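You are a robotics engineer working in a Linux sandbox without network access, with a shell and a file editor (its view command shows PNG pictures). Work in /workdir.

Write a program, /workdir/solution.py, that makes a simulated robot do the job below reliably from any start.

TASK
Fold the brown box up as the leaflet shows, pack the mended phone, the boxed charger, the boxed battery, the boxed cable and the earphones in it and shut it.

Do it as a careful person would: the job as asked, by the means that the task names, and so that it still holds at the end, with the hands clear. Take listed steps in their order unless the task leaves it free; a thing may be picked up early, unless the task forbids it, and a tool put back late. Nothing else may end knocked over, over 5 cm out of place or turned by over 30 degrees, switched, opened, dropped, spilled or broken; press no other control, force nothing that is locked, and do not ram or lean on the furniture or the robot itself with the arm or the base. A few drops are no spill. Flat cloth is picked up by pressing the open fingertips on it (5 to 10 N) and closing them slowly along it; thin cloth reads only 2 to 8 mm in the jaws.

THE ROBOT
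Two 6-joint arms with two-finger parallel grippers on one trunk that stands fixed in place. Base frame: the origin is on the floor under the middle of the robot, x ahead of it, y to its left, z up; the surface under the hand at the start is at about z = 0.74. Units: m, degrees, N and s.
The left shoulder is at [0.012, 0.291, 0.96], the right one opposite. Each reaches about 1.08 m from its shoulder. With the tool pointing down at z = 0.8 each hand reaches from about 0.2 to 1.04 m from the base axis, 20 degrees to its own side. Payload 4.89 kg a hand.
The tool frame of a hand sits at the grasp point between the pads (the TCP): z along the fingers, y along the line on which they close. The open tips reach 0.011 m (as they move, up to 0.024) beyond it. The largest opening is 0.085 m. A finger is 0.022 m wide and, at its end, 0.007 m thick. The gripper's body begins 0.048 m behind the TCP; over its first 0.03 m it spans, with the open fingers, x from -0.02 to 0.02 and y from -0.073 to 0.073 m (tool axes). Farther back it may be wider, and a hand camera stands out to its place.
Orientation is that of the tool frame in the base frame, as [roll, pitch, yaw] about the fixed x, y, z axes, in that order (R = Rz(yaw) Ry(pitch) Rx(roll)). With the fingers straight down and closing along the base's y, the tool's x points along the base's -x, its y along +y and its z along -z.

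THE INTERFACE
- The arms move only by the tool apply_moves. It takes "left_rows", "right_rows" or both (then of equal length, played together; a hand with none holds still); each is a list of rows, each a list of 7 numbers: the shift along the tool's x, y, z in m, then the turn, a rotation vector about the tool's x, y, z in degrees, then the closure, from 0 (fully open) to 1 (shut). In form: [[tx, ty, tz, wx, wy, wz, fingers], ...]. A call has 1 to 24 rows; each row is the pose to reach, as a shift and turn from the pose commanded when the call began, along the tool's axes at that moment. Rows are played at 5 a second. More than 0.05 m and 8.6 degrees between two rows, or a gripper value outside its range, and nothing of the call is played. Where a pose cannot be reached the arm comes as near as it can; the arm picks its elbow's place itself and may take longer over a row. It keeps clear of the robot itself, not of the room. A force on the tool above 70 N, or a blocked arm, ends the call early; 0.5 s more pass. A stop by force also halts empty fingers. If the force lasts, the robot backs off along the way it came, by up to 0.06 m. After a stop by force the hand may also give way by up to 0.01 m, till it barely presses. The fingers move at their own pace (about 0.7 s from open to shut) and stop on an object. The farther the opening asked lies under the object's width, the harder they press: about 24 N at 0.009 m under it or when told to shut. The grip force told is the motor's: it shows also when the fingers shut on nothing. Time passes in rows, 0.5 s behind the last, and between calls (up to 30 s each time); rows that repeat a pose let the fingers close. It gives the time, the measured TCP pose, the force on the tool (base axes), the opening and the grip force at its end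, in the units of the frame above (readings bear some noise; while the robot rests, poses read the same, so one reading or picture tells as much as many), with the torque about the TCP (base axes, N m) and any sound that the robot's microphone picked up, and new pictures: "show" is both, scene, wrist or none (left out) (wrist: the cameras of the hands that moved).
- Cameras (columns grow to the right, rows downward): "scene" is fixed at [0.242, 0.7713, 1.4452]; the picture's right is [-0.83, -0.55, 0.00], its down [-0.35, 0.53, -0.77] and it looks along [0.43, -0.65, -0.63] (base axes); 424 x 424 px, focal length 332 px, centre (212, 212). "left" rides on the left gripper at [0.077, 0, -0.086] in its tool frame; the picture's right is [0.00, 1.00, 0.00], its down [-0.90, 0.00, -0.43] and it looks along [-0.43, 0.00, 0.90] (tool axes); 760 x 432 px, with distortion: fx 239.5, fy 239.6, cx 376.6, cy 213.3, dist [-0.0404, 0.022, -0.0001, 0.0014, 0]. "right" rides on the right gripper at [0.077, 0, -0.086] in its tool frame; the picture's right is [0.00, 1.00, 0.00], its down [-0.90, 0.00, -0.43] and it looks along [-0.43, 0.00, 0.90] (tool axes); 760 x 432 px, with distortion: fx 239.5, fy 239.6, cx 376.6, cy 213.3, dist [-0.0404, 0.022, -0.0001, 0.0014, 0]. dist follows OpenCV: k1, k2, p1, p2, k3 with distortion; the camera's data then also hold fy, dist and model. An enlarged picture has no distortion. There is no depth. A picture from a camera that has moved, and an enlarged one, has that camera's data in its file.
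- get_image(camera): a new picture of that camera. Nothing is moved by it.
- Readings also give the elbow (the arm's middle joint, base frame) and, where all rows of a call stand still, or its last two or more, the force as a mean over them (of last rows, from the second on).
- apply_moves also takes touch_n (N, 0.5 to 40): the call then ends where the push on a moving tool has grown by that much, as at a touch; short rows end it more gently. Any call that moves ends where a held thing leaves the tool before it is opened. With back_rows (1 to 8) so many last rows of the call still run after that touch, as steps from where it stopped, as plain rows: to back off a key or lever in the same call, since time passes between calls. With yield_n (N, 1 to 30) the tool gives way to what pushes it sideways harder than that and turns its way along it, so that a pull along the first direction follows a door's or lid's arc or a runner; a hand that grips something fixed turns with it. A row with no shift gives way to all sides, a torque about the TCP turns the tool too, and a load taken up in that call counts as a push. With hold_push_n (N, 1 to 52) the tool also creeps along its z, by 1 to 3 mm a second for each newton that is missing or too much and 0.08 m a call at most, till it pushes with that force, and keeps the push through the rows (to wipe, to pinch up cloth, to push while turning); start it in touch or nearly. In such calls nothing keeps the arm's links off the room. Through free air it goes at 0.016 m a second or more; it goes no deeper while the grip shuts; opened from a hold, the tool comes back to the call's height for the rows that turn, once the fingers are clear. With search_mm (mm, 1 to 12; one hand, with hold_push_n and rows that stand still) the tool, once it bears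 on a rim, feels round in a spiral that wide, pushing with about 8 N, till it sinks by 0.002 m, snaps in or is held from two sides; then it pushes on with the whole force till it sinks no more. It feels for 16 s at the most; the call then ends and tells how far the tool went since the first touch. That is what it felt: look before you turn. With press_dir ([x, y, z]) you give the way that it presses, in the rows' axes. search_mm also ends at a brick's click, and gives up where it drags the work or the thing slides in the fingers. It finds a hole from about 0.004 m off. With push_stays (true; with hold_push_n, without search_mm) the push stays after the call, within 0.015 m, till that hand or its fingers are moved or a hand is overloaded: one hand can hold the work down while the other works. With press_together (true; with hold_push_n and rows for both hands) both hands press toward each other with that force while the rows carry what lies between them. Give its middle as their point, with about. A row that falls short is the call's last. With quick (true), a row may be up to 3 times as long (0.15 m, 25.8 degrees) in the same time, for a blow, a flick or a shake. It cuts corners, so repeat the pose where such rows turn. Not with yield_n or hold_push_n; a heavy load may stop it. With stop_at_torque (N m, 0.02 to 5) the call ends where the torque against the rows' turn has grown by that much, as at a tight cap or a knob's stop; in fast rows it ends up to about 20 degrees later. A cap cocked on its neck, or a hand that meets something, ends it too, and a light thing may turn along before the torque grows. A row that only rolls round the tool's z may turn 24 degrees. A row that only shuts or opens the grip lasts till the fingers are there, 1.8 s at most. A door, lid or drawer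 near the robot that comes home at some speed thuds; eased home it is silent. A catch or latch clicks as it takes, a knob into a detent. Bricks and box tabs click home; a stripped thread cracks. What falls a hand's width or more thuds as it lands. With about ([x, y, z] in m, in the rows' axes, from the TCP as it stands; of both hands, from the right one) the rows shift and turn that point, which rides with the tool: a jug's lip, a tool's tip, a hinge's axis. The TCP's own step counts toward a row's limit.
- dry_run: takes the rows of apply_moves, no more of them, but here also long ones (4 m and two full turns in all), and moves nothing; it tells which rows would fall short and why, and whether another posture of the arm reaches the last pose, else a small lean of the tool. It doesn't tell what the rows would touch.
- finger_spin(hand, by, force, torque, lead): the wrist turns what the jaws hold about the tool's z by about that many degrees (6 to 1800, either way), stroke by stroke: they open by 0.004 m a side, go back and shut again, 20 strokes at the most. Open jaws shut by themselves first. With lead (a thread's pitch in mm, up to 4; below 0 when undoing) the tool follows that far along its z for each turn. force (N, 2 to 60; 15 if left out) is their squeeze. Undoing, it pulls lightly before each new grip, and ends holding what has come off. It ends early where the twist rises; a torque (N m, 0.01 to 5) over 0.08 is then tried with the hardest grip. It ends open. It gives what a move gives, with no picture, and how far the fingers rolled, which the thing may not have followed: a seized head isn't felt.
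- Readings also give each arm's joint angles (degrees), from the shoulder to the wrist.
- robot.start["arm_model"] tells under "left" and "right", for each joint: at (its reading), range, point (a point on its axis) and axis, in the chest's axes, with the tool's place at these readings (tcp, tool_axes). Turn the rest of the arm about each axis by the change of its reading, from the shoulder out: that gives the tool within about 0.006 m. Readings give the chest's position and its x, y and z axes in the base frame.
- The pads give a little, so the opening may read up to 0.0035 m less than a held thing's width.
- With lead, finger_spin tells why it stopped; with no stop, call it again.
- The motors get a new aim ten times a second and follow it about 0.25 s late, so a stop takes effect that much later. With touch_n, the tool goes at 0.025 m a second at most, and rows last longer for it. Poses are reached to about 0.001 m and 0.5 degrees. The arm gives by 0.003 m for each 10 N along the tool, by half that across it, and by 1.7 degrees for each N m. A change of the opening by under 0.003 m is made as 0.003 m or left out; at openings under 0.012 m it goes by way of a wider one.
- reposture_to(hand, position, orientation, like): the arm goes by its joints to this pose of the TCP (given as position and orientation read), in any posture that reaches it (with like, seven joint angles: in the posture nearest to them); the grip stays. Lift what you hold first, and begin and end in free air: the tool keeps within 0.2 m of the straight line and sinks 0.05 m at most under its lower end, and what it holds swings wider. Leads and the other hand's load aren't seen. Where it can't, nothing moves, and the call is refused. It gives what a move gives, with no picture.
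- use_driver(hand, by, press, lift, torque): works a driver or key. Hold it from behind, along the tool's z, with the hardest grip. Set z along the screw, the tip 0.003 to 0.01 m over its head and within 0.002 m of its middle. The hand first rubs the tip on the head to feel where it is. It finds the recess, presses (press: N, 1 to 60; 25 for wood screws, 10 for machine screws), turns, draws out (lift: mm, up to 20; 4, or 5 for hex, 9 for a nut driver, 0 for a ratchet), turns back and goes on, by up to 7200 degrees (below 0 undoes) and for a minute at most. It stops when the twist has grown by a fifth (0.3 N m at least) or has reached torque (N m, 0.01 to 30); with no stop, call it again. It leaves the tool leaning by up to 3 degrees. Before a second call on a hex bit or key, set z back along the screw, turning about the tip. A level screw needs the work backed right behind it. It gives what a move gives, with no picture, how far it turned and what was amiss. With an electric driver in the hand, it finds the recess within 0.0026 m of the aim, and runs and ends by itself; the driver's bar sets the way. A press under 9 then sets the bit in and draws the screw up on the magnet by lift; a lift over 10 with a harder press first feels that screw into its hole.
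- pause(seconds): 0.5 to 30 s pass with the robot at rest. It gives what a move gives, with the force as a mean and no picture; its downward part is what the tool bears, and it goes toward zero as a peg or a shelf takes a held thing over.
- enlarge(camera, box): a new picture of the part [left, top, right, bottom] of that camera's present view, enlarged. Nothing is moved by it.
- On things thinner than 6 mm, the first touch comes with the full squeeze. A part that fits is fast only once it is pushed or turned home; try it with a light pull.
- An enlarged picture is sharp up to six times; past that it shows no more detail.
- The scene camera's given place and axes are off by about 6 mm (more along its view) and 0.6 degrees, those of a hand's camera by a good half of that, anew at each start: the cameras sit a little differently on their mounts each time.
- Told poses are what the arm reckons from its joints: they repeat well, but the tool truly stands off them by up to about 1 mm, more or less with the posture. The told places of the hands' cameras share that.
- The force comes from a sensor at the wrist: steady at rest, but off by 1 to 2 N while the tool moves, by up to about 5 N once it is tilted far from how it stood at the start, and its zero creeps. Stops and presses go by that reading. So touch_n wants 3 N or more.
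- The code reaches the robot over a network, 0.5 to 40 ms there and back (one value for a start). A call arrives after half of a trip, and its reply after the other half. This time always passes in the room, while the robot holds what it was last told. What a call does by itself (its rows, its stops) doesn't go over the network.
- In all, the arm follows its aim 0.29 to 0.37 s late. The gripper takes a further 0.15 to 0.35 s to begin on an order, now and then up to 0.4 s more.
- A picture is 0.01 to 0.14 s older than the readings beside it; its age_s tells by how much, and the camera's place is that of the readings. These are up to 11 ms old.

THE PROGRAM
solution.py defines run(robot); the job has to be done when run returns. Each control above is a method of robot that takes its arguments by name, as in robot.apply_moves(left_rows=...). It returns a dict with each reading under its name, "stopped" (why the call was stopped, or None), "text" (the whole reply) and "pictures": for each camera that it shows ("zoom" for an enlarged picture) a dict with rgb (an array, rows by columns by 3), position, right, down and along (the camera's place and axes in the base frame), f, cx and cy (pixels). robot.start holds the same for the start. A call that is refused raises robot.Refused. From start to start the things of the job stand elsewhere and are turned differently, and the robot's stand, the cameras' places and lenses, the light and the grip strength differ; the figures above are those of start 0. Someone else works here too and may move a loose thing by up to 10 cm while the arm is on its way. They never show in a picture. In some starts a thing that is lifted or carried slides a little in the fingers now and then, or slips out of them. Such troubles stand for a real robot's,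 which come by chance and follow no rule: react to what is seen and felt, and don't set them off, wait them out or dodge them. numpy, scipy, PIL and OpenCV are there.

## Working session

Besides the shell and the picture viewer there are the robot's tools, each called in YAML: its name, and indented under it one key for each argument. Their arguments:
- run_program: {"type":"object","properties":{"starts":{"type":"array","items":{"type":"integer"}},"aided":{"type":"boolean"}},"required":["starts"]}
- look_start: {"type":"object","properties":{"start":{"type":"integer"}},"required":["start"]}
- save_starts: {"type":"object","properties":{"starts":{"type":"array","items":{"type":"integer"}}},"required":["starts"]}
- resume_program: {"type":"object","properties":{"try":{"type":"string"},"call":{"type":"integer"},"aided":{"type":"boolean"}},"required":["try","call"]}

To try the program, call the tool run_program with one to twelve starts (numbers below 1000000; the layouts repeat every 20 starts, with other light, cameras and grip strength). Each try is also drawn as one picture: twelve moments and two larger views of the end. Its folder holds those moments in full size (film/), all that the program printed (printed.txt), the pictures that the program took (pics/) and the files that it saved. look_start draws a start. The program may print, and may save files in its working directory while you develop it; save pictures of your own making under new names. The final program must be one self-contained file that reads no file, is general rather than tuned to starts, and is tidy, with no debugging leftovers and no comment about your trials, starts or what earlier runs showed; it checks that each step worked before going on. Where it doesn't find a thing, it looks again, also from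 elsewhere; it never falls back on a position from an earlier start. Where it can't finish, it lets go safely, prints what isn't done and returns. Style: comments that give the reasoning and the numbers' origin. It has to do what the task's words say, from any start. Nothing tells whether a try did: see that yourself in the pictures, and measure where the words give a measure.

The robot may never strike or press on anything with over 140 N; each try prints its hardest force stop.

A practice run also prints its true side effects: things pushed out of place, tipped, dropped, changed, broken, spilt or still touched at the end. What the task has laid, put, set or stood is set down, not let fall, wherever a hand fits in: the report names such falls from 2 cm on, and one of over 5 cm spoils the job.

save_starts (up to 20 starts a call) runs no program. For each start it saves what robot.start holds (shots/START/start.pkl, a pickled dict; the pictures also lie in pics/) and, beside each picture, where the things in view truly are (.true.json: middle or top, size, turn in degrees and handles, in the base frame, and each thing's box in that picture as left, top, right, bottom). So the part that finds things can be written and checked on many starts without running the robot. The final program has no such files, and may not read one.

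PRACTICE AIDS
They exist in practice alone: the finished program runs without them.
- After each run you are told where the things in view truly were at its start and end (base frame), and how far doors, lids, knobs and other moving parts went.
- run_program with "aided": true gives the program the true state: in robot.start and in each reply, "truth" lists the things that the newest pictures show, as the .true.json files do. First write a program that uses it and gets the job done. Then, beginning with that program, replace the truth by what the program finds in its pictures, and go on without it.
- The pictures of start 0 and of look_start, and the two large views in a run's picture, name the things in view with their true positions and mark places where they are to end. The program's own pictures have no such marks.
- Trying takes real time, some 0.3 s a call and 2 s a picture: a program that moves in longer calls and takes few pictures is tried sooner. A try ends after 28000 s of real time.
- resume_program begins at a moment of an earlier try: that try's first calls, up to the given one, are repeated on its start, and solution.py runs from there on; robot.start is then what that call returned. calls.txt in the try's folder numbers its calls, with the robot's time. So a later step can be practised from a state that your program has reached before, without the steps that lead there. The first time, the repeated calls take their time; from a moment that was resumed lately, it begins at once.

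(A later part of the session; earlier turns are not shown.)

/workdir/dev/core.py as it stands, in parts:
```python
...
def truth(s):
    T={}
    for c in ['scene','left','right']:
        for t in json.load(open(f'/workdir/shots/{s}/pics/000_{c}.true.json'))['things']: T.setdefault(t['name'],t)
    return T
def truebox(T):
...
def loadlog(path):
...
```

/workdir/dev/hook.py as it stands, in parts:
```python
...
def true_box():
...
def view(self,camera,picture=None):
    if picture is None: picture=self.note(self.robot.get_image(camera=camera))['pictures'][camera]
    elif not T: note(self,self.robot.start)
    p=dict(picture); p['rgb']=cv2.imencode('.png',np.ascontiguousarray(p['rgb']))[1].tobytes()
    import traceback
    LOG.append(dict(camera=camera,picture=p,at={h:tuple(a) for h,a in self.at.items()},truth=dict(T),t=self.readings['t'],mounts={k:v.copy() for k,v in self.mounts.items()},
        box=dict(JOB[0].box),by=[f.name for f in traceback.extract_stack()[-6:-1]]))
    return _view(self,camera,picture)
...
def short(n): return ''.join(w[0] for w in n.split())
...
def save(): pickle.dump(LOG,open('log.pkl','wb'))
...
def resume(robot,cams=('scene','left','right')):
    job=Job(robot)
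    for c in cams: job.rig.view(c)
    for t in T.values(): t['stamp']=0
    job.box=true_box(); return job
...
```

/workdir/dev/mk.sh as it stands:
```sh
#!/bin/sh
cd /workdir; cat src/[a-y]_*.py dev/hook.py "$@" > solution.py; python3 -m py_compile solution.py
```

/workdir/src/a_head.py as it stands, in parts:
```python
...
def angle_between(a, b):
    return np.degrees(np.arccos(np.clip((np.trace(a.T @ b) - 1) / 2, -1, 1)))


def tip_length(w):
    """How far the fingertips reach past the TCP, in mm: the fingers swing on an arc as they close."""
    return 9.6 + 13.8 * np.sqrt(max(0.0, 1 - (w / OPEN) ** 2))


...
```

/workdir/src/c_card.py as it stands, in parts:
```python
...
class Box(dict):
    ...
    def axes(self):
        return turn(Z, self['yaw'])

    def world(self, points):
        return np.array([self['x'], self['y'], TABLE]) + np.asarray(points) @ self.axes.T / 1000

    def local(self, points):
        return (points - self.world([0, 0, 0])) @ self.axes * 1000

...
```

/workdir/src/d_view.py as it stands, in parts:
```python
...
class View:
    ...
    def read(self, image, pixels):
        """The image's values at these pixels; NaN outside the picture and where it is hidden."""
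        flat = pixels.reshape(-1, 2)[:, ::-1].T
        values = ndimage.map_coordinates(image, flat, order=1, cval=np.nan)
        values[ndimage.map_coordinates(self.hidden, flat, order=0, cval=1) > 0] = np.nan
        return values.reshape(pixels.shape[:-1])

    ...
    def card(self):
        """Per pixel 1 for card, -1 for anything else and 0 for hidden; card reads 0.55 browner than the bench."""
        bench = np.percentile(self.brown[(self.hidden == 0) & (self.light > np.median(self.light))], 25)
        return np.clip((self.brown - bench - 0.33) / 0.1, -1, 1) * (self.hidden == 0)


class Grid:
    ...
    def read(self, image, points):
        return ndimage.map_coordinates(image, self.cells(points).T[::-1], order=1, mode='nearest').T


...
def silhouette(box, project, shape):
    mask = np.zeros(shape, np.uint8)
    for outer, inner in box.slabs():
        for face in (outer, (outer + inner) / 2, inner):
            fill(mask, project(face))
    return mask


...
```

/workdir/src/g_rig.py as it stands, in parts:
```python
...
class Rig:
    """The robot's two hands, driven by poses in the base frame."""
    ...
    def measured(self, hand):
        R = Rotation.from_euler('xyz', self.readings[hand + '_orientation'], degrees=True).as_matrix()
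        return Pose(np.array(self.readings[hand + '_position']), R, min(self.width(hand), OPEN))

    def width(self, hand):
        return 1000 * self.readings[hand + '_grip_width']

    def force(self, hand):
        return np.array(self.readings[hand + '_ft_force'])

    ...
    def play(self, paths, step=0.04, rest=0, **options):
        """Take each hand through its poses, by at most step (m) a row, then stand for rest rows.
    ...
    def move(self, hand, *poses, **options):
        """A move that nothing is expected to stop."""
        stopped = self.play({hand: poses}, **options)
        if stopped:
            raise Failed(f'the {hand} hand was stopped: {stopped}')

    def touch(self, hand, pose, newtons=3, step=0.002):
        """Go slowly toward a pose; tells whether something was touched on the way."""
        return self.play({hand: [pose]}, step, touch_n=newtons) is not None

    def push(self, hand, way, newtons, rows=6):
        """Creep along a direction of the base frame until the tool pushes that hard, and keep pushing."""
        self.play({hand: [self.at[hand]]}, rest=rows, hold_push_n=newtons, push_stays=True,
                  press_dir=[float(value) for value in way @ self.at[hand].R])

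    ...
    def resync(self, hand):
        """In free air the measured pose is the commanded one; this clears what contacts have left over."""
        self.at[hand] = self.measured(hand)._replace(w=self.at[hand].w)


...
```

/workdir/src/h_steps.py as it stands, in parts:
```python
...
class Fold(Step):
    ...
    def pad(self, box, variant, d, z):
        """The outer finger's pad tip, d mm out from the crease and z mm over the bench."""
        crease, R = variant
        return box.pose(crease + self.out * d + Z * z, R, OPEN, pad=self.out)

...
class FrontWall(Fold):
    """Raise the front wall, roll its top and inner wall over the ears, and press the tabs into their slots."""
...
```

```bash
cd /workdir; cat > dev/x2.py <<'E'
def run(robot):
    job=resume(robot); rig=job.rig; st=FrontWall(); h='left'; box=job.box; R=box.axes.T@rig.at[h].R; print(R.round(2))
    var=min(st.variants,key=lambda v:angle_between(v[1],R)); K=['front wall','wall top','inner wall']; L=96
    def s(tag):
        rig.view(h); tb=true_box(); m=rig.measured(h); sg=np.sign(m.R[:,1]@(box.axes@st.out))
        tip=box.local(m.p+m.R@[0,sg*m.w/2000,tip_length(m.w)/1000])
        print(tag,'pad',tip.round(1),'F',(rig.force(h)@box.axes).round(1),f'w{rig.width(h):.1f}',' '.join(f'{short(k)}={tb[k]:.1f}' for k in K))
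    out=box.axes@st.out; s('start')
    rig.move(h,st.pad(box,var,L+6,12)); s('over')
    print(rig.touch(h,st.pad(box,var,L+6,-6))); s('touch')
    for rows in (11,5):
        rig.push(h,-out,9,rows); s('push')
    start=rig.at[h]
    for a in np.radians([1,2,3,5,8,12,20,35]):
        rig.move(h,start._replace(p=start.p+(Z*(L*np.sin(a)+1.5*(1-np.cos(a)))-out*(L*(1-np.cos(a))+1.5*np.sin(a)))/1000),step=0.004); s(f'{np.degrees(a):.0f}')
E
dev/mk.sh dev/x2.py
```

```text
(no output)
```

resume_program:
  try: "049_start0"
  call: 131
  aided: true

```text
start 0: the program ran to its end; ended at 355 s after 28 calls; force stops 0; side effects: parcel is still touched; picture: runs/050_start0/film.png
truly, at the start (base frame, m): brown box middle [0.643, 0.075, 0.741], turned -108.0 degrees; mended phone middle [0.765, -0.308, 0.754], turned 103.0 degrees; brown box inside top [0.645, 0.075, 0.743], turned -108.0 degrees; boxed charger middle [0.681, -0.349, 0.758], turned 96.0 degrees; boxed battery middle [0.662, -0.245, 0.754], turned 105.0 degrees; boxed cable middle [0.593, -0.365, 0.755], turned 102.0 degrees; earphones middle [0.574, -0.262, 0.755], turned 94.0 degrees; brown box front wall middle [0.544, 0.108, 0.741], turned to -0.0 degrees (shut 90.0, open 0.0); brown box wall top middle [0.52, 0.116, 0.741], turned to -0.0 degrees (shut 90.0, open 0.0); brown box inner wall middle [0.495, 0.124, 0.741], turned to -0.0 degrees (shut 90.0, open 0.0); brown box right front ear middle [0.5, -0.019, 0.741], turned to -0.0 degrees (shut 90.0, open 0.0); brown box left front ear middle [0.584, 0.236, 0.741], turned to -0.0 degrees (shut 90.0, open 0.0); brown box right side middle [0.601, -0.052, 0.741], turned to 0.0 degrees (shut 90.0, open 0.0); brown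 box left side middle [0.685, 0.203, 0.741], turned to 0.0 degrees (shut 90.0, open 0.0); brown box back wall middle [0.742, 0.043, 0.741], turned to -0.0 degrees (shut 90.0, open 0.0); brown box right back ear middle [0.7, -0.084, 0.741], turned to 0.0 degrees (shut 90.0, open 0.0)
truly, at the end (base frame, m): brown box middle [0.652, 0.075, 0.741], turned -111.0 degrees; brown box inside top [0.653, 0.075, 0.743], turned -111.0 degrees; brown box right side middle [0.611, -0.029, 0.764], turned to 88.5 degrees (shut 90.0, open 0.0); brown box front wall middle [0.554, 0.113, 0.743], turned to 2.5 degrees (shut 90.0, open 0.0); brown box wall top middle [0.53, 0.123, 0.744], turned to -0.9 degrees (shut 90.0, open 0.0); brown box inner wall middle [0.507, 0.132, 0.744], turned to -0.5 degrees (shut 90.0, open 0.0); brown box right back ear middle [0.694, -0.034, 0.765], turned to 87.0 degrees (shut 90.0, open 0.0); brown box right front ear middle [0.546, 0.027, 0.765], turned to 85.6 degrees (shut 90.0, open 0.0); brown box left front ear middle [0.607, 0.183, 0.765], turned to 85.1 degrees (shut 90.0, open 0.0); brown box back wall middle [0.749, 0.038, 0.741], turned to 0.0 degrees (shut 90.0, open 0.0); brown box left side middle [0.692, 0.18, 0.764], turned to 87.9 degrees (shut 90.0, open 0.0); brown box left back ear middle [0.79, 0.159, 0.763], turned to -36.6 degrees (shut 90.0, open 0.0); brown box lid middle [0.841, 0.002, 0.742], turned to -0.0 degrees (shut 90.0, open 0.0); brown box right lid wing middle [0.799, -0.115, 0.742], turned to 0.0 degrees (shut 90.0, open 0.0); brown box left lid wing middle [0.889, 0.117, 0.742], turned to 0.0 degrees (shut 90.0, open 0.0); brown box lid flap middle [0.929, -0.032, 0.742], turned to 0.0 degrees (shut 90.0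, open 0.0)
truly, parts that move: brown box front wall turns from 90 (shut) to 0 (open) degrees: -0 at the start, -0 to 12.5 on the way, 2.5 at the end; brown box wall top turns from 90 (shut) to 0 (open) degrees: -0 at the start, -0.9 to 8.1 on the way, -0.9 at the end; brown box inner wall turns from 90 (shut) to 0 (open) degrees: -0 at the start, -0.5 to 7 on the way, -0.5 at the end; brown box right front ear turns from 90 (shut) to 0 (open) degrees: -0 at the start, -74.7 to 145.8 on the way, 85.6 at the end; brown box left front ear turns from 90 (shut) to 0 (open) degrees: -0 at the start, -73.4 to 145 on the way, 85.1 at the end; brown box right side turns from 90 (shut) to 0 (open) degrees: 0 at the start, 0 to 159.7 on the way, 88.5 at the end; brown box left side turns from 90 (shut) to 0 (open) degrees: 0 at the start, 0 to 159.3 on the way, 87.9 at the end; brown box back wall turns from 90 (shut) to 0 (open) degrees: -0 at the start, -0 to 0.1 on the way, 0 at the end
[[ 0.01  1.    0.05]
 [ 1.   -0.01 -0.  ]
 [-0.    0.05 -1.  ]]
start pad [-184.7   18.5   75.5] F [-0.4 -0.4  0. ] w85.3 fw=0.0 wt=0.0 iw=-0.0
over pad [-183.4    0.5   11.5] F [-0.3 -0.8  0.3] w85.3 fw=0.0 wt=0.0 iw=-0.0
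True
touch pad [-183.6    0.5    1.6] F [-0.2  0.3 -0.1] w85.3 fw=0.0 wt=0.0 iw=-0.0
push pad [-175.8    0.6    1.7] F [-8.1  0.2  0.8] w85.6 fw=0.0 wt=0.0 iw=-0.0
push pad [-175.6    0.6    1.6] F [-10.5   1.6   0.8] w85.6 fw=-0.0 wt=0.0 iw=-0.0
1 pad [-175.5    0.7    1.8] F [-10.2   1.6  -0.4] w85.6 fw=0.1 wt=0.0 iw=-0.0
2 pad [-175.3    0.7    3.5] F [-10.    1.6  -0.6] w85.6 fw=0.8 wt=0.4 iw=0.3
3 pad [-174.8    0.7    5.9] F [-9.1  1.7 -0.1] w85.6 fw=1.7 wt=1.1 iw=0.9
5 pad [-174.6    0.6    8.8] F [-8.8  1.5 -0.1] w85.6 fw=2.7 wt=2.0 iw=1.7
8 pad [-173.8    0.8   14. ] F [-8.7  1.   0.2] w85.6 fw=4.4 wt=3.5 iw=3.1
12 pad [-172.9    1.    20. ] F [-6.2  1.6 -0.4] w85.6 fw=6.9 wt=4.9 iw=4.3
20 pad [-168.6    0.6   33.5] F [-5.2  0.4 -0.9] w85.3 fw=12.5 wt=8.1 iw=7.0
35 pad [-154.6    0.4   56.2] F [-0.7 -0.3 -0.5] w85.3 fw=2.5 wt=-0.9 iw=-0.5
```

```bash
cd /workdir; cat >> dev/hook.py <<'E'
def padsay(job,h,out,K):
    rig=job.rig; box=job.box
    def s(tag):
        rig.view(h); tb=true_box(); m=rig.measured(h); sg=np.sign(m.R[:,1]@(box.axes@out))
        tip=box.local(m.p+m.R@[0,sg*m.w/2000,tip_length(m.w)/1000])
        print(tag,'pad',tip.round(1),'F',(rig.force(h)@box.axes).round(1),f'w{rig.width(h):.1f}',' '.join(f'{short(k)}={tb[k]:.1f}' for k in K),'box',box.local(tb.world([0,0,0]))[:2].round(1),f"{tb['yaw']-box['yaw']:.1f}")
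    return s
E
cat > dev/x2.py <<'E'
def run(robot):
    job=resume(robot); rig=job.rig; st=FrontWall(); h='left'; box=job.box; R=box.axes.T@rig.at[h].R
    var=min(st.variants,key=lambda v:angle_between(v[1],R)); K=['front wall','wall top','inner wall']; L=96
    s=padsay(job,h,st.out,K)
    out=box.axes@st.out
    for mode in (0,1,2):
        print('mode',mode)
        rig.move(h,st.pad(box,var,L+9,30),st.pad(box,var,L+6,12))
        rig.touch(h,st.pad(box,var,L+6,-6)); print(rig.force(h),box.local(rig.at[h].p))
        rig.push(h,-out,9,11); print(rig.force(h)@box.axes,box.local(rig.at[h].p))
        start=rig.at[h]
        arc=[start._replace(p=start.p+(Z*(L*np.sin(a)+1.5*(1-np.cos(a)))-out*(L*(1-np.cos(a))+1.5*np.sin(a)))/1000) for a in np.radians(np.linspace(0,35,19)[1:])]
        for part in (arc[:3],arc[3:9],arc[9:14],arc[14:]):
            if mode==0: rig.move(h,*part)
            else:
                sh=rig.at[h].p-(arc[arc_i].p if part is not None and (arc_i:=next(i for i,q in enumerate(arc) if q is part[0])-1)>=0 else start.p)
                rig.play({h:[q._replace(p=q.p+sh) for q in part]},hold_push_n=(9,6)[mode-1],press_dir=[float(v) for v in -out@start.R],push_stays=True)
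            s('arc')
        rig.move(h,st.pad(box,var,L+9,0.55*L),step=0.01); rig.resync(h); s('rel')
        if true_box()['front wall']>6: break
E
dev/mk.sh dev/x2.py
```

```text
(no output)
```

resume_program:
  try: "049_start0"
  call: 131
  aided: true

```text
start 0: the program ran to its end; ended at 380 s after 42 calls; force stops 0; side effects: parcel is still touched; picture: runs/051_start0/film.png
truly, at the start (base frame, m): brown box middle [0.643, 0.075, 0.741], turned -108.0 degrees; mended phone middle [0.765, -0.308, 0.754], turned 103.0 degrees; brown box inside top [0.645, 0.075, 0.743], turned -108.0 degrees; boxed charger middle [0.681, -0.349, 0.758], turned 96.0 degrees; boxed battery middle [0.662, -0.245, 0.754], turned 105.0 degrees; boxed cable middle [0.593, -0.365, 0.755], turned 102.0 degrees; earphones middle [0.574, -0.262, 0.755], turned 94.0 degrees; brown box front wall middle [0.544, 0.108, 0.741], turned to -0.0 degrees (shut 90.0, open 0.0); brown box wall top middle [0.52, 0.116, 0.741], turned to -0.0 degrees (shut 90.0, open 0.0); brown box inner wall middle [0.495, 0.124, 0.741], turned to -0.0 degrees (shut 90.0, open 0.0); brown box right front ear middle [0.5, -0.019, 0.741], turned to -0.0 degrees (shut 90.0, open 0.0); brown box left front ear middle [0.584, 0.236, 0.741], turned to -0.0 degrees (shut 90.0, open 0.0); brown box right side middle [0.601, -0.052, 0.741], turned to 0.0 degrees (shut 90.0, open 0.0); brown box left side middle [0.685, 0.203, 0.741], turned to 0.0 degrees (shut 90.0, open 0.0); brown box back wall middle [0.742, 0.043, 0.741], turned to -0.0 degrees (shut 90.0, open 0.0); brown box right back ear middle [0.7, -0.084, 0.741], turned to 0.0 degrees (shut 90.0, open 0.0)
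truly, at the end (base frame, m): brown box middle [0.652, 0.076, 0.741], turned -111.0 degrees; mended phone middle [0.765, -0.308, 0.754], turned 103.0 degrees; brown box inside top [0.653, 0.075, 0.743], turned -111.0 degrees; earphones middle [0.574, -0.262, 0.755], turned 94.0 degrees; brown box right side middle [0.611, -0.029, 0.764], turned to 88.5 degrees (shut 90.0, open 0.0); brown box inner wall middle [0.507, 0.132, 0.742], turned to 0.6 degrees (shut 90.0, open 0.0); brown box wall top middle [0.53, 0.123, 0.742], turned to 0.3 degrees (shut 90.0, open 0.0); brown box front wall middle [0.554, 0.113, 0.742], turned to 0.0 degrees (shut 90.0, open 0.0); brown box right back ear middle [0.694, -0.034, 0.765], turned to 87.0 degrees (shut 90.0, open 0.0); brown box right front ear middle [0.547, 0.027, 0.765], turned to 85.6 degrees (shut 90.0, open 0.0); brown box left front ear middle [0.607, 0.183, 0.765], turned to 85.1 degrees (shut 90.0, open 0.0); brown box back wall middle [0.749, 0.038, 0.741], turned to 0.0 degrees (shut 90.0, open 0.0); brown box left side middle [0.692, 0.18, 0.764], turned to 87.9 degrees (shut 90.0, open 0.0); brown box left back ear middle [0.79, 0.159, 0.763], turned to -36.6 degrees (shut 90.0, open 0.0); brown box lid middle [0.841, 0.002, 0.742], turned to -0.0 degrees (shut 90.0, open 0.0); brown box right lid wing middle [0.799, -0.115, 0.742], turned to 0.0 degrees (shut 90.0, open 0.0)
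truly, parts that move: brown box front wall turns from 90 (shut) to 0 (open) degrees: -0 at the start, -0 to 10.8 on the way, 0 at the end; brown box wall top turns from 90 (shut) to 0 (open) degrees: -0 at the start, -0.3 to 7.6 on the way, 0.3 at the end; brown box inner wall turns from 90 (shut) to 0 (open) degrees: -0 at the start, -0 to 6.7 on the way, 0.6 at the end; brown box right front ear turns from 90 (shut) to 0 (open) degrees: -0 at the start, -0 to 85.6 on the way, 85.6 at the end; brown box left front ear turns from 90 (shut) to 0 (open) degrees: -0 at the start, -0 to 85.1 on the way, 85.1 at the end; brown box right side turns from 90 (shut) to 0 (open) degrees: 0 at the start, 0 to 88.5 on the way, 88.5 at the end; brown box left side turns from 90 (shut) to 0 (open) degrees: 0 at the start, 0 to 87.9 on the way, 87.9 at the end; brown box back wall turns from 90 (shut) to 0 (open) degrees: -0 at the start, -0 to -0 on the way, 0 at the end
mode 0
[-0.2 -0.2 -0.2] [-142.07382646    0.85313186   13.4       ]
[-8.17057763  0.04075754  0.9       ] [-132.04072521    0.78332391   12.89314919]
arc pad [-175.     0.8   10.8] F [-8.3  1.5 -0.1] w85.6 fw=3.3 wt=2.5 iw=2.2 box [0.2 0.1] 0.2
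arc pad [-169.9    0.7   30.2] F [-6.4  1.  -0.2] w85.6 fw=10.8 wt=7.6 iw=6.7 box [0.2 0.1] 0.2
arc pad [-162.     0.7   45.1] F [-0.5 -0.2 -0.4] w85.3 fw=0.2 wt=-0.3 iw=0.0 box [0.2 0.1] 0.2
arc pad [-154.9    0.7   57.2] F [-0.3  0.1 -0.2] w85.3 fw=0.2 wt=-0.3 iw=0.0 box [0.2 0.1] 0.2
rel pad [-185.6   -0.8   52.4] F [-0.3 -0.4 -0.2] w85.3 fw=0.2 wt=-0.3 iw=0.0 box [0.2 0.1] 0.2
mode 1
[-0.9  0.3  0.1] [-1.42099654e+02  9.19926029e-02  1.30000000e+01]
[-9.49105915  1.78039215  1.8       ] [-131.27187581    0.52475806   12.2247442 ]
arc pad [-174.5    1.1   10.2] F [-7.5  1.4  0.3] w85.6 fw=3.2 wt=2.3 iw=2.0 box [0.4 0.1] 0.0
arc pad [-169.9    1.1   29.6] F [-6.   0.9 -0.5] w85.3 fw=10.7 wt=7.1 iw=6.2 box [0.4 0.1] 0.0
arc pad [-160.9    1.    45.1] F [-0.6 -0.2  0.2] w85.3 fw=0.2 wt=-0.3 iw=0.0 box [0.4 0.1] 0.0
arc pad [-1.427e+02  1.000e-01  5.700e+01] F [ 0.1 -0.6  0.6] w85.3 fw=0.2 wt=-0.3 iw=0.0 box [0.4 0.1] 0.0
rel pad [-184.6    0.6   52.4] F [-0.1 -0.1 -0.1] w85.3 fw=0.2 wt=-0.3 iw=0.0 box [0.4 0.1] 0.0
mode 2
[-0.4  0.1  0.5] [-141.60783888    1.03439291   13.2       ]
[-8.00487569 -0.10938528  1.5       ] [-1.31558127e+02  4.69820273e-02  1.24126811e+01]
arc pad [-174.5   -0.    10.1] F [-6.2 -0.7 -0.4] w85.6 fw=3.4 wt=2.1 iw=1.8 box [0.9 0.4] 0.0
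arc pad [-1.694e+02  1.000e-01  3.060e+01] F [-0.4 -0.5 -0.3] w85.3 fw=0.0 wt=0.3 iw=0.6 box [0.9 0.4] 0.0
arc pad [-154.4   -0.2   45. ] F [-0.3 -0.4 -0.4] w85.3 fw=0.0 wt=0.3 iw=0.6 box [0.9 0.4] 0.0
arc pad [-140.4   -0.6   56.3] F [-0.7 -0.3  0. ] w85.3 fw=0.0 wt=0.3 iw=0.6 box [0.9 0.4] 0.0
rel pad [-186.     0.7   52.4] F [ 0.2 -0.3 -0.1] w85.3 fw=0.0 wt=0.3 iw=0.6 box [0.9 0.4] 0.0
```

```bash
cd /workdir; cat runs/051_start0/printed.txt
```

```text
mode 0
[-0.2 -0.2 -0.2] [-142.07382646    0.85313186   13.4       ]
[-8.17057763  0.04075754  0.9       ] [-132.04072521    0.78332391   12.89314919]
arc pad [-175.     0.8   10.8] F [-8.3  1.5 -0.1] w85.6 fw=3.3 wt=2.5 iw=2.2 box [0.2 0.1] 0.2
arc pad [-169.9    0.7   30.2] F [-6.4  1.  -0.2] w85.6 fw=10.8 wt=7.6 iw=6.7 box [0.2 0.1] 0.2
arc pad [-162.     0.7   45.1] F [-0.5 -0.2 -0.4] w85.3 fw=0.2 wt=-0.3 iw=0.0 box [0.2 0.1] 0.2
arc pad [-154.9    0.7   57.2] F [-0.3  0.1 -0.2] w85.3 fw=0.2 wt=-0.3 iw=0.0 box [0.2 0.1] 0.2
rel pad [-185.6   -0.8   52.4] F [-0.3 -0.4 -0.2] w85.3 fw=0.2 wt=-0.3 iw=0.0 box [0.2 0.1] 0.2
mode 1
[-0.9  0.3  0.1] [-1.42099654e+02  9.19926029e-02  1.30000000e+01]
[-9.49105915  1.78039215  1.8       ] [-131.27187581    0.52475806   12.2247442 ]
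arc pad [-174.5    1.1   10.2] F [-7.5  1.4  0.3] w85.6 fw=3.2 wt=2.3 iw=2.0 box [0.4 0.1] 0.0
arc pad [-169.9    1.1   29.6] F [-6.   0.9 -0.5] w85.3 fw=10.7 wt=7.1 iw=6.2 box [0.4 0.1] 0.0
arc pad [-160.9    1.    45.1] F [-0.6 -0.2  0.2] w85.3 fw=0.2 wt=-0.3 iw=0.0 box [0.4 0.1] 0.0
arc pad [-1.427e+02  1.000e-01  5.700e+01] F [ 0.1 -0.6  0.6] w85.3 fw=0.2 wt=-0.3 iw=0.0 box [0.4 0.1] 0.0
rel pad [-184.6    0.6   52.4] F [-0.1 -0.1 -0.1] w85.3 fw=0.2 wt=-0.3 iw=0.0 box [0.4 0.1] 0.0
mode 2
[-0.4  0.1  0.5] [-141.60783888    1.03439291   13.2       ]
[-8.00487569 -0.10938528  1.5       ] [-1.31558127e+02  4.69820273e-02  1.24126811e+01]
arc pad [-174.5   -0.    10.1] F [-6.2 -0.7 -0.4] w85.6 fw=3.4 wt=2.1 iw=1.8 box [0.9 0.4] 0.0
arc pad [-1.694e+02  1.000e-01  3.060e+01] F [-0.4 -0.5 -0.3] w85.3 fw=0.0 wt=0.3 iw=0.6 box [0.9 0.4] 0.0
arc pad [-154.4   -0.2   45. ] F [-0.3 -0.4 -0.4] w85.3 fw=0.0 wt=0.3 iw=0.6 box [0.9 0.4] 0.0
arc pad [-140.4   -0.6   56.3] F [-0.7 -0.3  0. ] w85.3 fw=0.0 wt=0.3 iw=0.6 box [0.9 0.4] 0.0
rel pad [-186.     0.7   52.4] F [ 0.2 -0.3 -0.1] w85.3 fw=0.0 wt=0.3 iw=0.6 box [0.9 0.4] 0.0
```

```bash
cd /workdir; cat > dev/t13.py <<'E'
exec(open('/workdir/dev/core.py').read())
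L,arms=loadlog(sys.argv[1]); ims=[]
for t in sys.argv[2:]:
    i=min(range(len(L)),key=lambda i:abs(L[i]['t']-float(t))); e=L[i]; v=e['view']
    c=v.card(); ims.append(np.hstack([v.rgb,np.dstack([(c+1)*127]*3).astype('u1')]))
    print(np.percentile(v.brown[v.hidden==0],[5,25,50,75,95]))
Image.fromarray(np.vstack(ims)).save('pics/t.png')
E
python3 dev/t13.py runs/049_start0 361 494 647
```

```text
[0.0648 0.0838 0.2426 0.4078 0.4717]
[0.0263 0.0645 0.0903 0.3821 0.4155]
[-0.061   0.0539  0.0655  0.4044  0.4577]
```

View /workdir/pics/t.png

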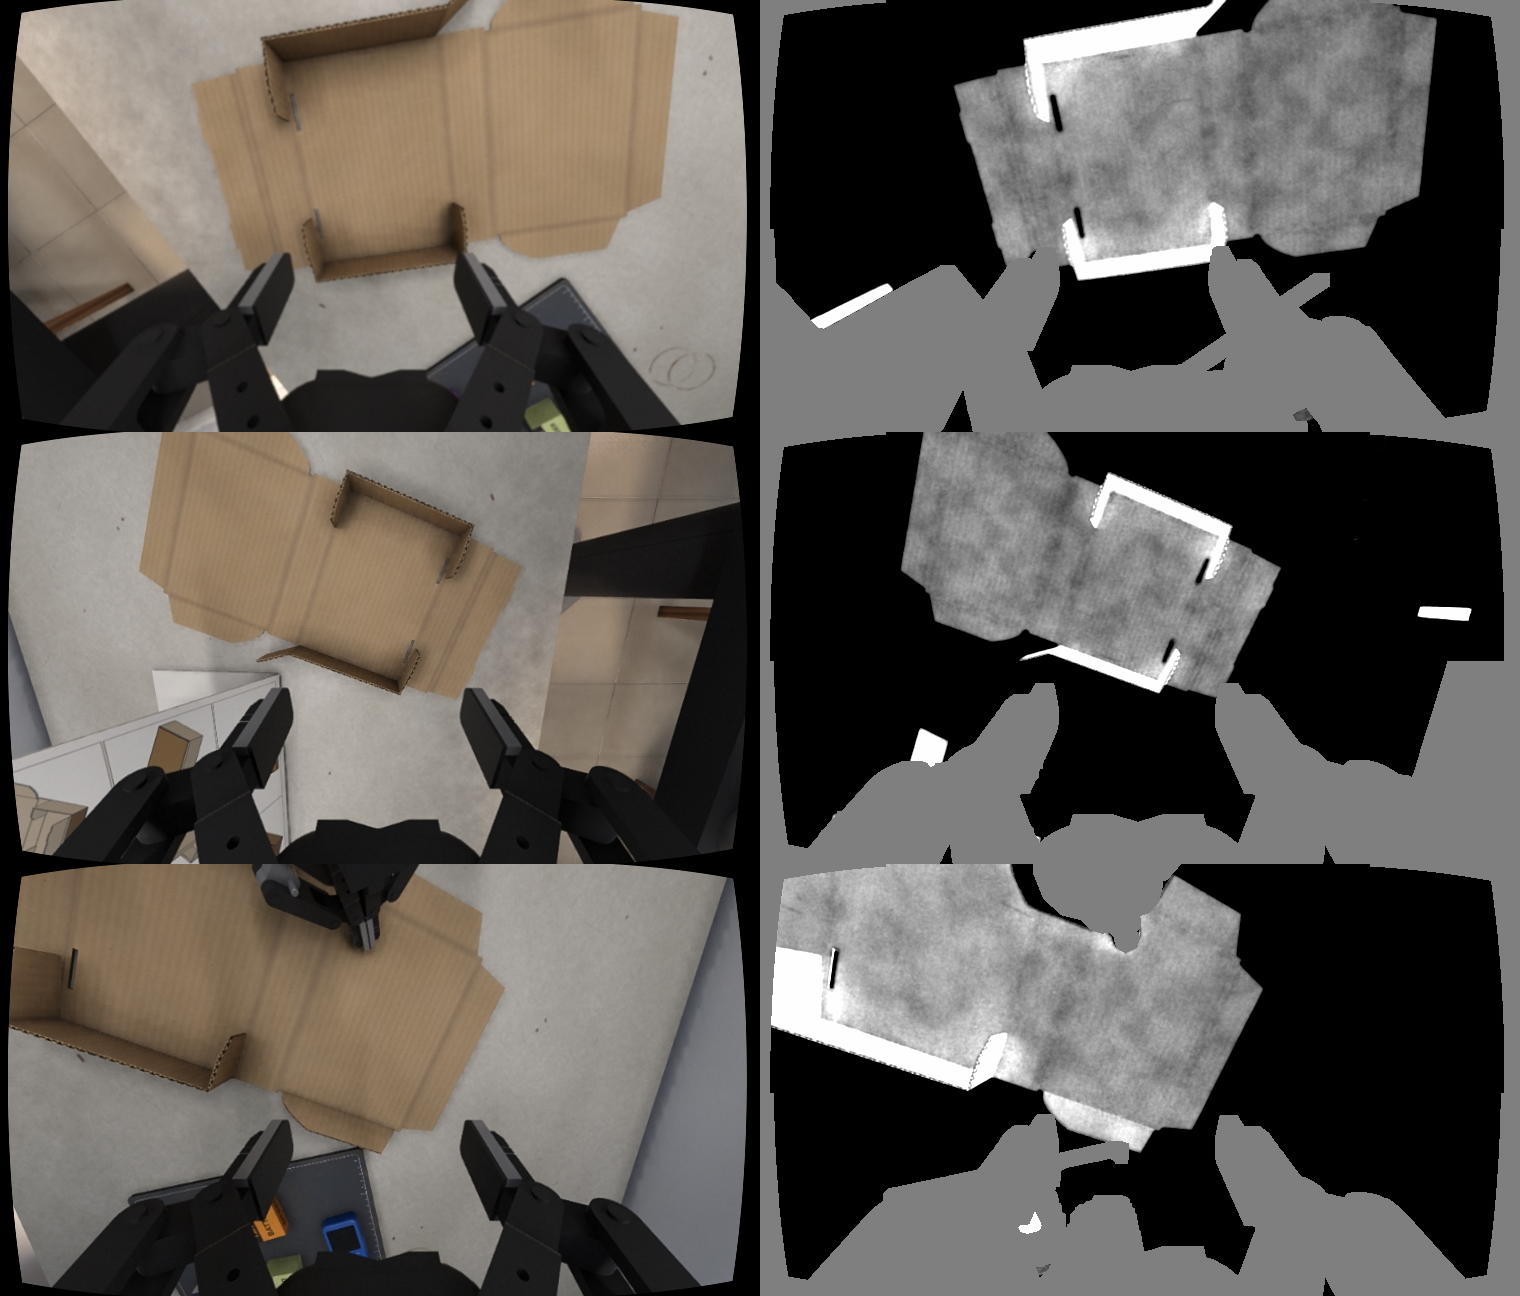

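```bash
cd /workdir; ls shots; cat > dev/t14.py <<'E'
exec(open('/workdir/dev/core.py').read())
for s in range(20):
    S=start(s)
    class Rb: start=S
    rig=Rig(Rb); b=truebox(truth(s)); o=f'{s:2d}'
    for c in ('scene','left','right'):
        v=rig.view(c,S['pictures'][c]); m=silhouette(b,v.project,v.light.shape); k=np.ones((7,7),'u1')
        i=(cv2.erode(m,k)>0)&(v.hidden==0); r=(cv2.dilate(m,k,iterations=5)>0)&(cv2.dilate(m,k)==0)&(v.hidden==0)
        be=np.percentile(v.brown[(v.hidden == 0) & (v.light > np.median(v.light))], 25)
        if i.sum()>300: o+=f' | {c[0]} card {np.percentile(v.brown[i],[5,50,95]).round(2)} ring {np.percentile(v.brown[r],[25,50,90]).round(2)} est {be:.2f}'
    print(o)
E
python3 dev/t14.py
```

```text
0
1
10
11
12
13
14
15
16
17
18
19
2
3
4
5
6
7
8
9
 0 | s card [0.39 0.42 0.44] ring [0.07 0.08 0.12] est -0.06 | l card [0.38 0.4  0.43] ring [0.07 0.08 0.1 ] est 0.06 | r card [0.36 0.38 0.4 ] ring [0.06 0.07 0.09] est -0.05
 1 | s card [0.43 0.47 0.5 ] ring [0.12 0.12 0.14] est -0.01 | l card [0.38 0.41 0.43] ring [0.09 0.09 0.11] est 0.08 | r card [0.3  0.34 0.36] ring [0.02 0.03 0.61] est -0.11
 2 | s card [0.53 0.56 0.58] ring [0.2  0.21 0.23] est 0.06 | l card [0.52 0.54 0.56] ring [0.21 0.21 0.29] est 0.20 | r card [0.49 0.52 0.54] ring [0.19 0.2  0.21] est 0.04
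 3 | s card [0.39 0.44 0.47] ring [0.1  0.11 0.12] est -0.05 | l card [0.51 0.53 0.56] ring [0.19 0.21 0.23] est 0.16 | r card [0.37 0.4  0.42] ring [0.08 0.09 0.13] est -0.07
 4 | s card [0.3  0.54 0.57] ring [0.17 0.18 0.19] est 0.12 | l card [0.56 0.59 0.62] ring [0.24 0.24 0.25] est 0.23 | r card [0.56 0.59 0.62] ring [0.24 0.24 0.26] est 0.10
 5 | s card [0.37 0.52 0.55] ring [0.18 0.19 0.45] est 0.05 | l card [0.4  0.43 0.46] ring [0.09 0.1  0.17] est 0.09 | r card [0.5  0.54 0.55] ring [0.2  0.22 0.31] est 0.08
 6 | s card [0.47 0.52 0.55] ring [0.16 0.17 0.19] est 0.04 | l card [0.47 0.49 0.51] ring [0.14 0.15 0.17] est 0.14 | r card [0.47 0.49 0.51] ring [0.14 0.14 0.16] est 0.04
 7 | s card [0.43 0.48 0.56] ring [0.09 0.11 0.23] est -0.03 | l card [0.5  0.57 0.64] ring [0.14 0.17 0.34] est 0.14 | r card [0.46 0.54 0.6 ] ring [0.11 0.17 0.85] est 0.11
 8 | s card [0.34 0.37 0.39] ring [0.03 0.04 0.29] est -0.08 | l card [0.38 0.4  0.42] ring [0.06 0.07 0.08] est 0.06 | r card [0.33 0.36 0.38] ring [0.03 0.05 0.38] est -0.04
 9 | s card [0.44 0.47 0.49] ring [0.12 0.13 0.15] est -0.00 | l card [0.45 0.48 0.5 ] ring [0.14 0.15 0.16] est 0.14 | r card [0.38 0.42 0.45] ring [0.09 0.1  0.12] est -0.02
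10 | s card [0.35 0.39 0.41] ring [0.05 0.06 0.07] est -0.06 | l card [0.43 0.46 0.48] ring [0.14 0.14 0.15] est 0.13 | r card [0.31 0.33 0.35] ring [0.02 0.03 0.04] est -0.05
11 | s card [0.39 0.42 0.44] ring [0.09 0.09 0.11] est -0.04 | l card [0.36 0.39 0.41] ring [0.06 0.06 0.07] est 0.05 | r card [0.41 0.44 0.46] ring [0.11 0.12 0.13] est 0.01
12 | s card [0.48 0.51 0.52] ring [0.15 0.16 0.19] est 0.05 | l card [0.48 0.51 0.53] ring [0.17 0.17 0.25] est 0.17 | r card [0.5  0.53 0.55] ring [0.2  0.22 0.36] est 0.08
13 | s card [0.48 0.51 0.54] ring [0.14 0.15 0.18] est 0.01 | l card [0.44 0.47 0.49] ring [0.13 0.14 0.16] est 0.13 | r card [0.47 0.5  0.52] ring [0.16 0.18 0.51] est 0.02
14 | s card [0.42 0.45 0.48] ring [0.09 0.11 0.13] est -0.04 | l card [0.48 0.51 0.54] ring [0.17 0.18 0.21] est 0.17 | r card [0.38 0.42 0.44] ring [0.1  0.12 0.23] est -0.00
15 | s card [0.39 0.47 0.56] ring [0.06 0.1  0.26] est -0.05 | l card [0.31 0.36 0.46] ring [-0.    0.01  0.17] est -0.00 | r card [0.34 0.38 0.49] ring [0.04 0.13 0.21] est -0.03
16 | s card [0.43 0.46 0.49] ring [0.12 0.13 0.15] est -0.02 | l card [0.41 0.44 0.46] ring [0.12 0.13 0.14] est 0.11 | r card [0.35 0.53 0.55] ring [0.2  0.21 0.22] est 0.08
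17 | s card [0.42 0.48 0.52] ring [0.03 0.06 0.19] est -0.12 | l card [0.4  0.46 0.5 ] ring [0.05 0.07 0.17] est 0.06 | r card [0.42 0.48 0.52] ring [0.1  0.13 0.21] est -0.07
18 | s card [0.4  0.43 0.46] ring [0.06 0.08 0.1 ] est -0.04 | l card [0.38 0.41 0.43] ring [0.07 0.08 0.12] est 0.07 | r card [0.38 0.4  0.42] ring [0.07 0.09 0.19] est -0.07
19 | s card [0.45 0.49 0.51] ring [0.13 0.14 0.16] est -0.00 | l card [0.52 0.55 0.57] ring [0.19 0.2  0.21] est 0.19 | r card [0.48 0.5  0.52] ring [0.15 0.16 0.17] est 0.06
```

```bash
cd /workdir; cat > dev/x2.py <<'E'
def run(robot):
    job=resume(robot); rig=job.rig; st=FrontWall(); h='left'; box=job.box; R=box.axes.T@rig.at[h].R
    var=min(st.variants,key=lambda v:angle_between(v[1],R)); K=['front wall','wall top','inner wall']; L=96
    s=padsay(job,h,st.out,K)
    out=box.axes@st.out
    rig.move(h,st.pad(box,var,L+9,30),st.pad(box,var,L+6,12))
    rig.touch(h,st.pad(box,var,L+6,-6))
    rig.push(h,-out,15,11); rig.push(h,-out,15,5); s('push')
    start=rig.at[h]
    arc=[]
    for a in np.radians(np.linspace(0,36,19)[1:]):
        r=L-4*(a/np.radians(35))**2
        arc.append(start._replace(p=start.p+(Z*(r*np.sin(a)+1.5*(1-np.cos(a)))-out*(L-r*np.cos(a)+1.5*np.sin(a)))/1000))
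    for k in range(0,18,2):
        rig.move(h,*arc[k:k+2]); s(f'arc {2*k+4}')
    rig.move(h,st.pad(box,var,L+9,0.55*L),step=0.01); rig.resync(h); s('rel')
E
dev/mk.sh dev/x2.py
```

```text
(no output)
```

resume_program:
  try: "049_start0"
  call: 131
  aided: true

```text
start 0: the program ran to its end; ended at 357 s after 28 calls; force stops 0; side effects: parcel is still touched; picture: runs/052_start0/film.png
truly, at the start (base frame, m): brown box middle [0.643, 0.075, 0.741], turned -108.0 degrees; mended phone middle [0.765, -0.308, 0.754], turned 103.0 degrees; brown box inside top [0.645, 0.075, 0.743], turned -108.0 degrees; boxed charger middle [0.681, -0.349, 0.758], turned 96.0 degrees; boxed battery middle [0.662, -0.245, 0.754], turned 105.0 degrees; boxed cable middle [0.593, -0.365, 0.755], turned 102.0 degrees; earphones middle [0.574, -0.262, 0.755], turned 94.0 degrees; brown box front wall middle [0.544, 0.108, 0.741], turned to -0.0 degrees (shut 90.0, open 0.0); brown box wall top middle [0.52, 0.116, 0.741], turned to -0.0 degrees (shut 90.0, open 0.0); brown box inner wall middle [0.495, 0.124, 0.741], turned to -0.0 degrees (shut 90.0, open 0.0); brown box right front ear middle [0.5, -0.019, 0.741], turned to -0.0 degrees (shut 90.0, open 0.0); brown box left front ear middle [0.584, 0.236, 0.741], turned to -0.0 degrees (shut 90.0, open 0.0); brown box right side middle [0.601, -0.052, 0.741], turned to 0.0 degrees (shut 90.0, open 0.0); brown box left side middle [0.685, 0.203, 0.741], turned to 0.0 degrees (shut 90.0, open 0.0); brown box back wall middle [0.742, 0.043, 0.741], turned to -0.0 degrees (shut 90.0, open 0.0); brown box right back ear middle [0.7, -0.084, 0.741], turned to 0.0 degrees (shut 90.0, open 0.0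)
truly, at the end (base frame, m): brown box middle [0.653, 0.075, 0.741], turned -111.0 degrees; mended phone middle [0.765, -0.308, 0.754], turned 103.0 degrees; brown box inside top [0.655, 0.074, 0.743], turned -111.0 degrees; earphones middle [0.574, -0.262, 0.755], turned 94.0 degrees; brown box right side middle [0.612, -0.03, 0.764], turned to 88.5 degrees (shut 90.0, open 0.0); brown box inner wall middle [0.509, 0.131, 0.743], turned to -1.4 degrees (shut 90.0, open 0.0); brown box wall top middle [0.532, 0.122, 0.742], turned to 3.1 degrees (shut 90.0, open 0.0); brown box front wall middle [0.556, 0.113, 0.742], turned to 0.0 degrees (shut 90.0, open 0.0); brown box right back ear middle [0.696, -0.035, 0.765], turned to 87.0 degrees (shut 90.0, open 0.0); brown box right front ear middle [0.548, 0.026, 0.765], turned to 85.6 degrees (shut 90.0, open 0.0); brown box left front ear middle [0.609, 0.182, 0.765], turned to 85.1 degrees (shut 90.0, open 0.0); brown box back wall middle [0.75, 0.037, 0.741], turned to 0.0 degrees (shut 90.0, open 0.0); brown box left side middle [0.694, 0.179, 0.764], turned to 87.9 degrees (shut 90.0, open 0.0); brown box left back ear middle [0.792, 0.157, 0.763], turned to -36.6 degrees (shut 90.0, open 0.0); brown box lid middle [0.843, 0.0, 0.742], turned to -0.0 degrees (shut 90.0, open 0.0); brown box right lid wing middle [0.8, -0.116, 0.742], turned to 0.0 degrees (shut 90.0, open 0.0)
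truly, parts that move: brown box front wall turns from 90 (shut) to 0 (open) degrees: -0 at the start, -0 to 14 on the way, 0 at the end; brown box wall top turns from 90 (shut) to 0 (open) degrees: -0 at the start, -0 to 16.8 on the way, 3.1 at the end; brown box inner wall turns from 90 (shut) to 0 (open) degrees: -0 at the start, -1.4 to 13.9 on the way, -1.4 at the end; brown box right front ear turns from 90 (shut) to 0 (open) degrees: -0 at the start, -0 to 85.6 on the way, 85.6 at the end; brown box left front ear turns from 90 (shut) to 0 (open) degrees: -0 at the start, -0 to 85.1 on the way, 85.1 at the end; brown box right side turns from 90 (shut) to 0 (open) degrees: 0 at the start, 0 to 88.5 on the way, 88.5 at the end; brown box left side turns from 90 (shut) to 0 (open) degrees: 0 at the start, 0 to 87.9 on the way, 87.9 at the end; brown box back wall turns from 90 (shut) to 0 (open) degrees: -0 at the start, -0 to -0 on the way, 0 at the end
push pad [-173.3    1.4    1.5] F [-13.    3.9   2.8] w85.6 fw=-0.0 wt=-0.0 iw=0.0 box [2.3 0.1] -0.3
arc 4 pad [-173.     1.4    7. ] F [-11.8   0.6  -0.1] w85.6 fw=1.7 wt=1.8 iw=1.6 box [ 2.4 -0.1] -0.2
arc 8 pad [-171.6    1.4   14.1] F [-12.7   3.5   0.7] w85.6 fw=2.9 wt=5.2 iw=4.9 box [ 2.4 -0.1] -0.2
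arc 12 pad [-170.     1.5   20.9] F [-13.2   2.8   1.4] w85.6 fw=4.6 wt=7.8 iw=7.3 box [ 2.7 -0.2] -0.1
arc 16 pad [-167.8    1.4   27.5] F [-11.2   2.8   1.7] w85.6 fw=7.4 wt=9.6 iw=8.9 box [ 2.7 -0.2] -0.1
arc 20 pad [-164.5    1.4   34.1] F [-11.4   2.2   2.1] w85.6 fw=9.1 wt=12.2 iw=11.4 box [ 2.7 -0.2] -0.1
arc 24 pad [-161.5    1.7   40.2] F [-10.9   2.6   2.3] w85.6 fw=11.7 wt=14.0 iw=12.9 box [ 2.7 -0.2] -0.1
arc 28 pad [-157.9    1.5   45.8] F [-10.3   3.1   2.7] w85.6 fw=14.0 wt=16.8 iw=13.9 box [ 2.7 -0.2] -0.1
arc 32 pad [-150.7    0.8   50.8] F [-0.9  0.4 -0.1] w85.3 fw=0.0 wt=3.1 iw=-1.4 box [ 2.7 -0.2] -0.1
arc 36 pad [-146.     0.4   55.6] F [-0.4  0.   0.1] w85.3 fw=0.0 wt=3.1 iw=-1.4 box [ 2.7 -0.2] -0.1
rel pad [-184.6    0.3   53.6] F [ 0.4 -0.2  0.5] w85.3 fw=0.0 wt=3.1 iw=-1.4 box [ 2.7 -0.2] -0.1
```

```bash
cd /workdir; cat > dev/x2.py <<'E'
def run(robot):
    job=resume(robot); rig=job.rig; st=FrontWall(); h='left'; box=job.box; R=box.axes.T@rig.at[h].R
    var=min(st.variants,key=lambda v:angle_between(v[1],R)); K=['front wall','wall top','inner wall']; L=96
    s=padsay(job,h,st.out,K)
    out=box.axes@st.out
    rig.move(h,st.pad(box,var,L+9,30),st.pad(box,var,L+6,12))
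    rig.touch(h,st.pad(box,var,L+6,-6)); floor=rig.measured(h).p[2]-st.pad(box,var,0,0).p[2]; print(floor)
    rig.push(h,-out,16,11); rig.push(h,-out,16,5); s('push')
    start=rig.at[h]
    arc=[]; r=50-0.35*16
    for a in np.radians(np.linspace(0,54,19)[1:]):
        arc.append(start._replace(p=start.p+(Z*(r*np.sin(a)+1.5*(1-np.cos(a)))-out*(r-r*np.cos(a)+1.5*np.sin(a)))/1000))
    for k in range(0,18,2):
        rig.move(h,*arc[k:k+2]); s(f'arc {3*k+6}')
    rig.move(h,st.pad(box,var,L+9,40),step=0.01); rig.resync(h); s('rel')
E
dev/mk.sh dev/x2.py
```

```text
(no output)
```

resume_program:
  try: "049_start0"
  call: 131
  aided: true

```text
start 0: the program ran to its end; ended at 357 s after 28 calls; force stops 0; side effects: parcel is still touched; picture: runs/053_start0/film.png
truly, at the start (base frame, m): brown box middle [0.643, 0.075, 0.741], turned -108.0 degrees; mended phone middle [0.765, -0.308, 0.754], turned 103.0 degrees; brown box inside top [0.645, 0.075, 0.743], turned -108.0 degrees; boxed charger middle [0.681, -0.349, 0.758], turned 96.0 degrees; boxed battery middle [0.662, -0.245, 0.754], turned 105.0 degrees; boxed cable middle [0.593, -0.365, 0.755], turned 102.0 degrees; earphones middle [0.574, -0.262, 0.755], turned 94.0 degrees; brown box front wall middle [0.544, 0.108, 0.741], turned to -0.0 degrees (shut 90.0, open 0.0); brown box wall top middle [0.52, 0.116, 0.741], turned to -0.0 degrees (shut 90.0, open 0.0); brown box inner wall middle [0.495, 0.124, 0.741], turned to -0.0 degrees (shut 90.0, open 0.0); brown box right front ear middle [0.5, -0.019, 0.741], turned to -0.0 degrees (shut 90.0, open 0.0); brown box left front ear middle [0.584, 0.236, 0.741], turned to -0.0 degrees (shut 90.0, open 0.0); brown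 box right side middle [0.601, -0.052, 0.741], turned to 0.0 degrees (shut 90.0, open 0.0); brown box left side middle [0.685, 0.203, 0.741], turned to 0.0 degrees (shut 90.0, open 0.0); brown box back wall middle [0.742, 0.043, 0.741], turned to -0.0 degrees (shut 90.0, open 0.0); brown box right back ear middle [0.7, -0.084, 0.741], turned to 0.0 degrees (shut 90.0, open 0.0)
truly, at the end (base frame, m): brown box middle [0.655, 0.074, 0.741], turned -112.0 degrees; mended phone middle [0.765, -0.308, 0.754], turned 103.0 degrees; brown box inside top [0.656, 0.074, 0.743], turned -112.0 degrees; brown box inner wall middle [0.511, 0.131, 0.751], turned to 4.4 degrees (shut 90.0, open 0.0); brown box wall top middle [0.534, 0.122, 0.743], turned to 13.8 degrees (shut 90.0, open 0.0); brown box right side middle [0.613, -0.03, 0.764], turned to 88.5 degrees (shut 90.0, open 0.0); brown box front wall middle [0.558, 0.113, 0.742], turned to 0.6 degrees (shut 90.0, open 0.0); brown box right back ear middle [0.697, -0.036, 0.765], turned to 87.0 degrees (shut 90.0, open 0.0); brown box right front ear middle [0.549, 0.026, 0.765], turned to 85.6 degrees (shut 90.0, open 0.0); brown box left front ear middle [0.611, 0.182, 0.765], turned to 85.1 degrees (shut 90.0, open 0.0); brown box back wall middle [0.752, 0.036, 0.741], turned to 0.0 degrees (shut 90.0, open 0.0); brown box left side middle [0.696, 0.179, 0.764], turned to 87.9 degrees (shut 90.0, open 0.0); brown box left back ear middle [0.793, 0.157, 0.763], turned to -36.6 degrees (shut 90.0, open 0.0); brown box lid middle [0.844, -0.001, 0.742], turned to -0.0 degrees (shut 90.0, open 0.0); brown box right lid wing middle [0.801, -0.117, 0.742], turned to 0.0 degrees (shut 90.0, open 0.0); brown box left lid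 wing middle [0.892, 0.114, 0.742], turned to 0.0 degrees (shut 90.0, open 0.0)
truly, parts that move: brown box front wall turns from 90 (shut) to 0 (open) degrees: -0 at the start, -0 to 2.6 on the way, 0.6 at the end; brown box wall top turns from 90 (shut) to 0 (open) degrees: -0 at the start, -0 to 37 on the way, 13.8 at the end; brown box inner wall turns from 90 (shut) to 0 (open) degrees: -0 at the start, -0 to 18.3 on the way, 4.4 at the end; brown box right front ear turns from 90 (shut) to 0 (open) degrees: -0 at the start, -0 to 85.6 on the way, 85.6 at the end; brown box left front ear turns from 90 (shut) to 0 (open) degrees: -0 at the start, -0 to 85.1 on the way, 85.1 at the end; brown box right side turns from 90 (shut) to 0 (open) degrees: 0 at the start, 0 to 88.5 on the way, 88.5 at the end; brown box left side turns from 90 (shut) to 0 (open) degrees: 0 at the start, 0 to 87.9 on the way, 87.9 at the end; brown box back wall turns from 90 (shut) to 0 (open) degrees: -0 at the start, -0 to -0 on the way, 0 at the end
0.0013888783260309623
push pad [-172.8    0.9    1.4] F [-16.5   2.9   3.1] w85.6 fw=-0.0 wt=-0.0 iw=-0.0 box [ 2.7 -0.2] -0.1
arc 6 pad [-172.3    0.9    4.6] F [-15.1   2.9  -0.2] w85.6 fw=0.7 wt=1.3 iw=1.2 box [ 3.5 -0.1] -0.2
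arc 12 pad [-171.5    1.     9.7] F [-15.6   3.5   0.6] w85.6 fw=1.4 wt=3.8 iw=3.6 box [ 3.5 -0.1] -0.2
arc 18 pad [-170.1    1.3   14.7] F [-15.5   3.3   1.4] w85.6 fw=1.8 wt=6.6 iw=6.4 box [ 3.6 -0.3] -0.3
arc 24 pad [-168.5    1.5   19.6] F [-17.1   2.8   2.6] w85.6 fw=2.2 wt=9.3 iw=9.2 box [ 3.7 -0.3] -0.4
arc 30 pad [-166.4    1.3   24.2] F [-17.5   2.3   3.6] w85.6 fw=2.6 wt=12.1 iw=12.0 box [ 4.3 -0. ] -0.4
arc 36 pad [-163.6    1.3   28.7] F [-17.    4.2   4.7] w85.6 fw=1.9 wt=16.6 iw=15.1 box [ 4.3 -0. ] -0.4
arc 42 pad [-159.5    1.4   32.3] F [-15.1   2.4   5.9] w85.6 fw=-0.0 wt=24.4 iw=17.1 box [4.5 0. ] -0.3
arc 48 pad [-155.4    1.4   37.3] F [-14.2   2.8   7.5] w85.6 fw=-0.0 wt=31.0 iw=17.9 box [4.5 0. ] -0.3
arc 54 pad [-151.2    1.5   40.6] F [-12.4   1.8   8.8] w85.6 fw=-0.0 wt=37.0 iw=18.3 box [4.5 0. ] -0.3
rel pad [-1.845e+02  1.000e-01  4.140e+01] F [ 0.1 -0.3  0.1] w85.3 fw=0.6 wt=13.8 iw=4.4 box [4.5 0. ] -0.3
```

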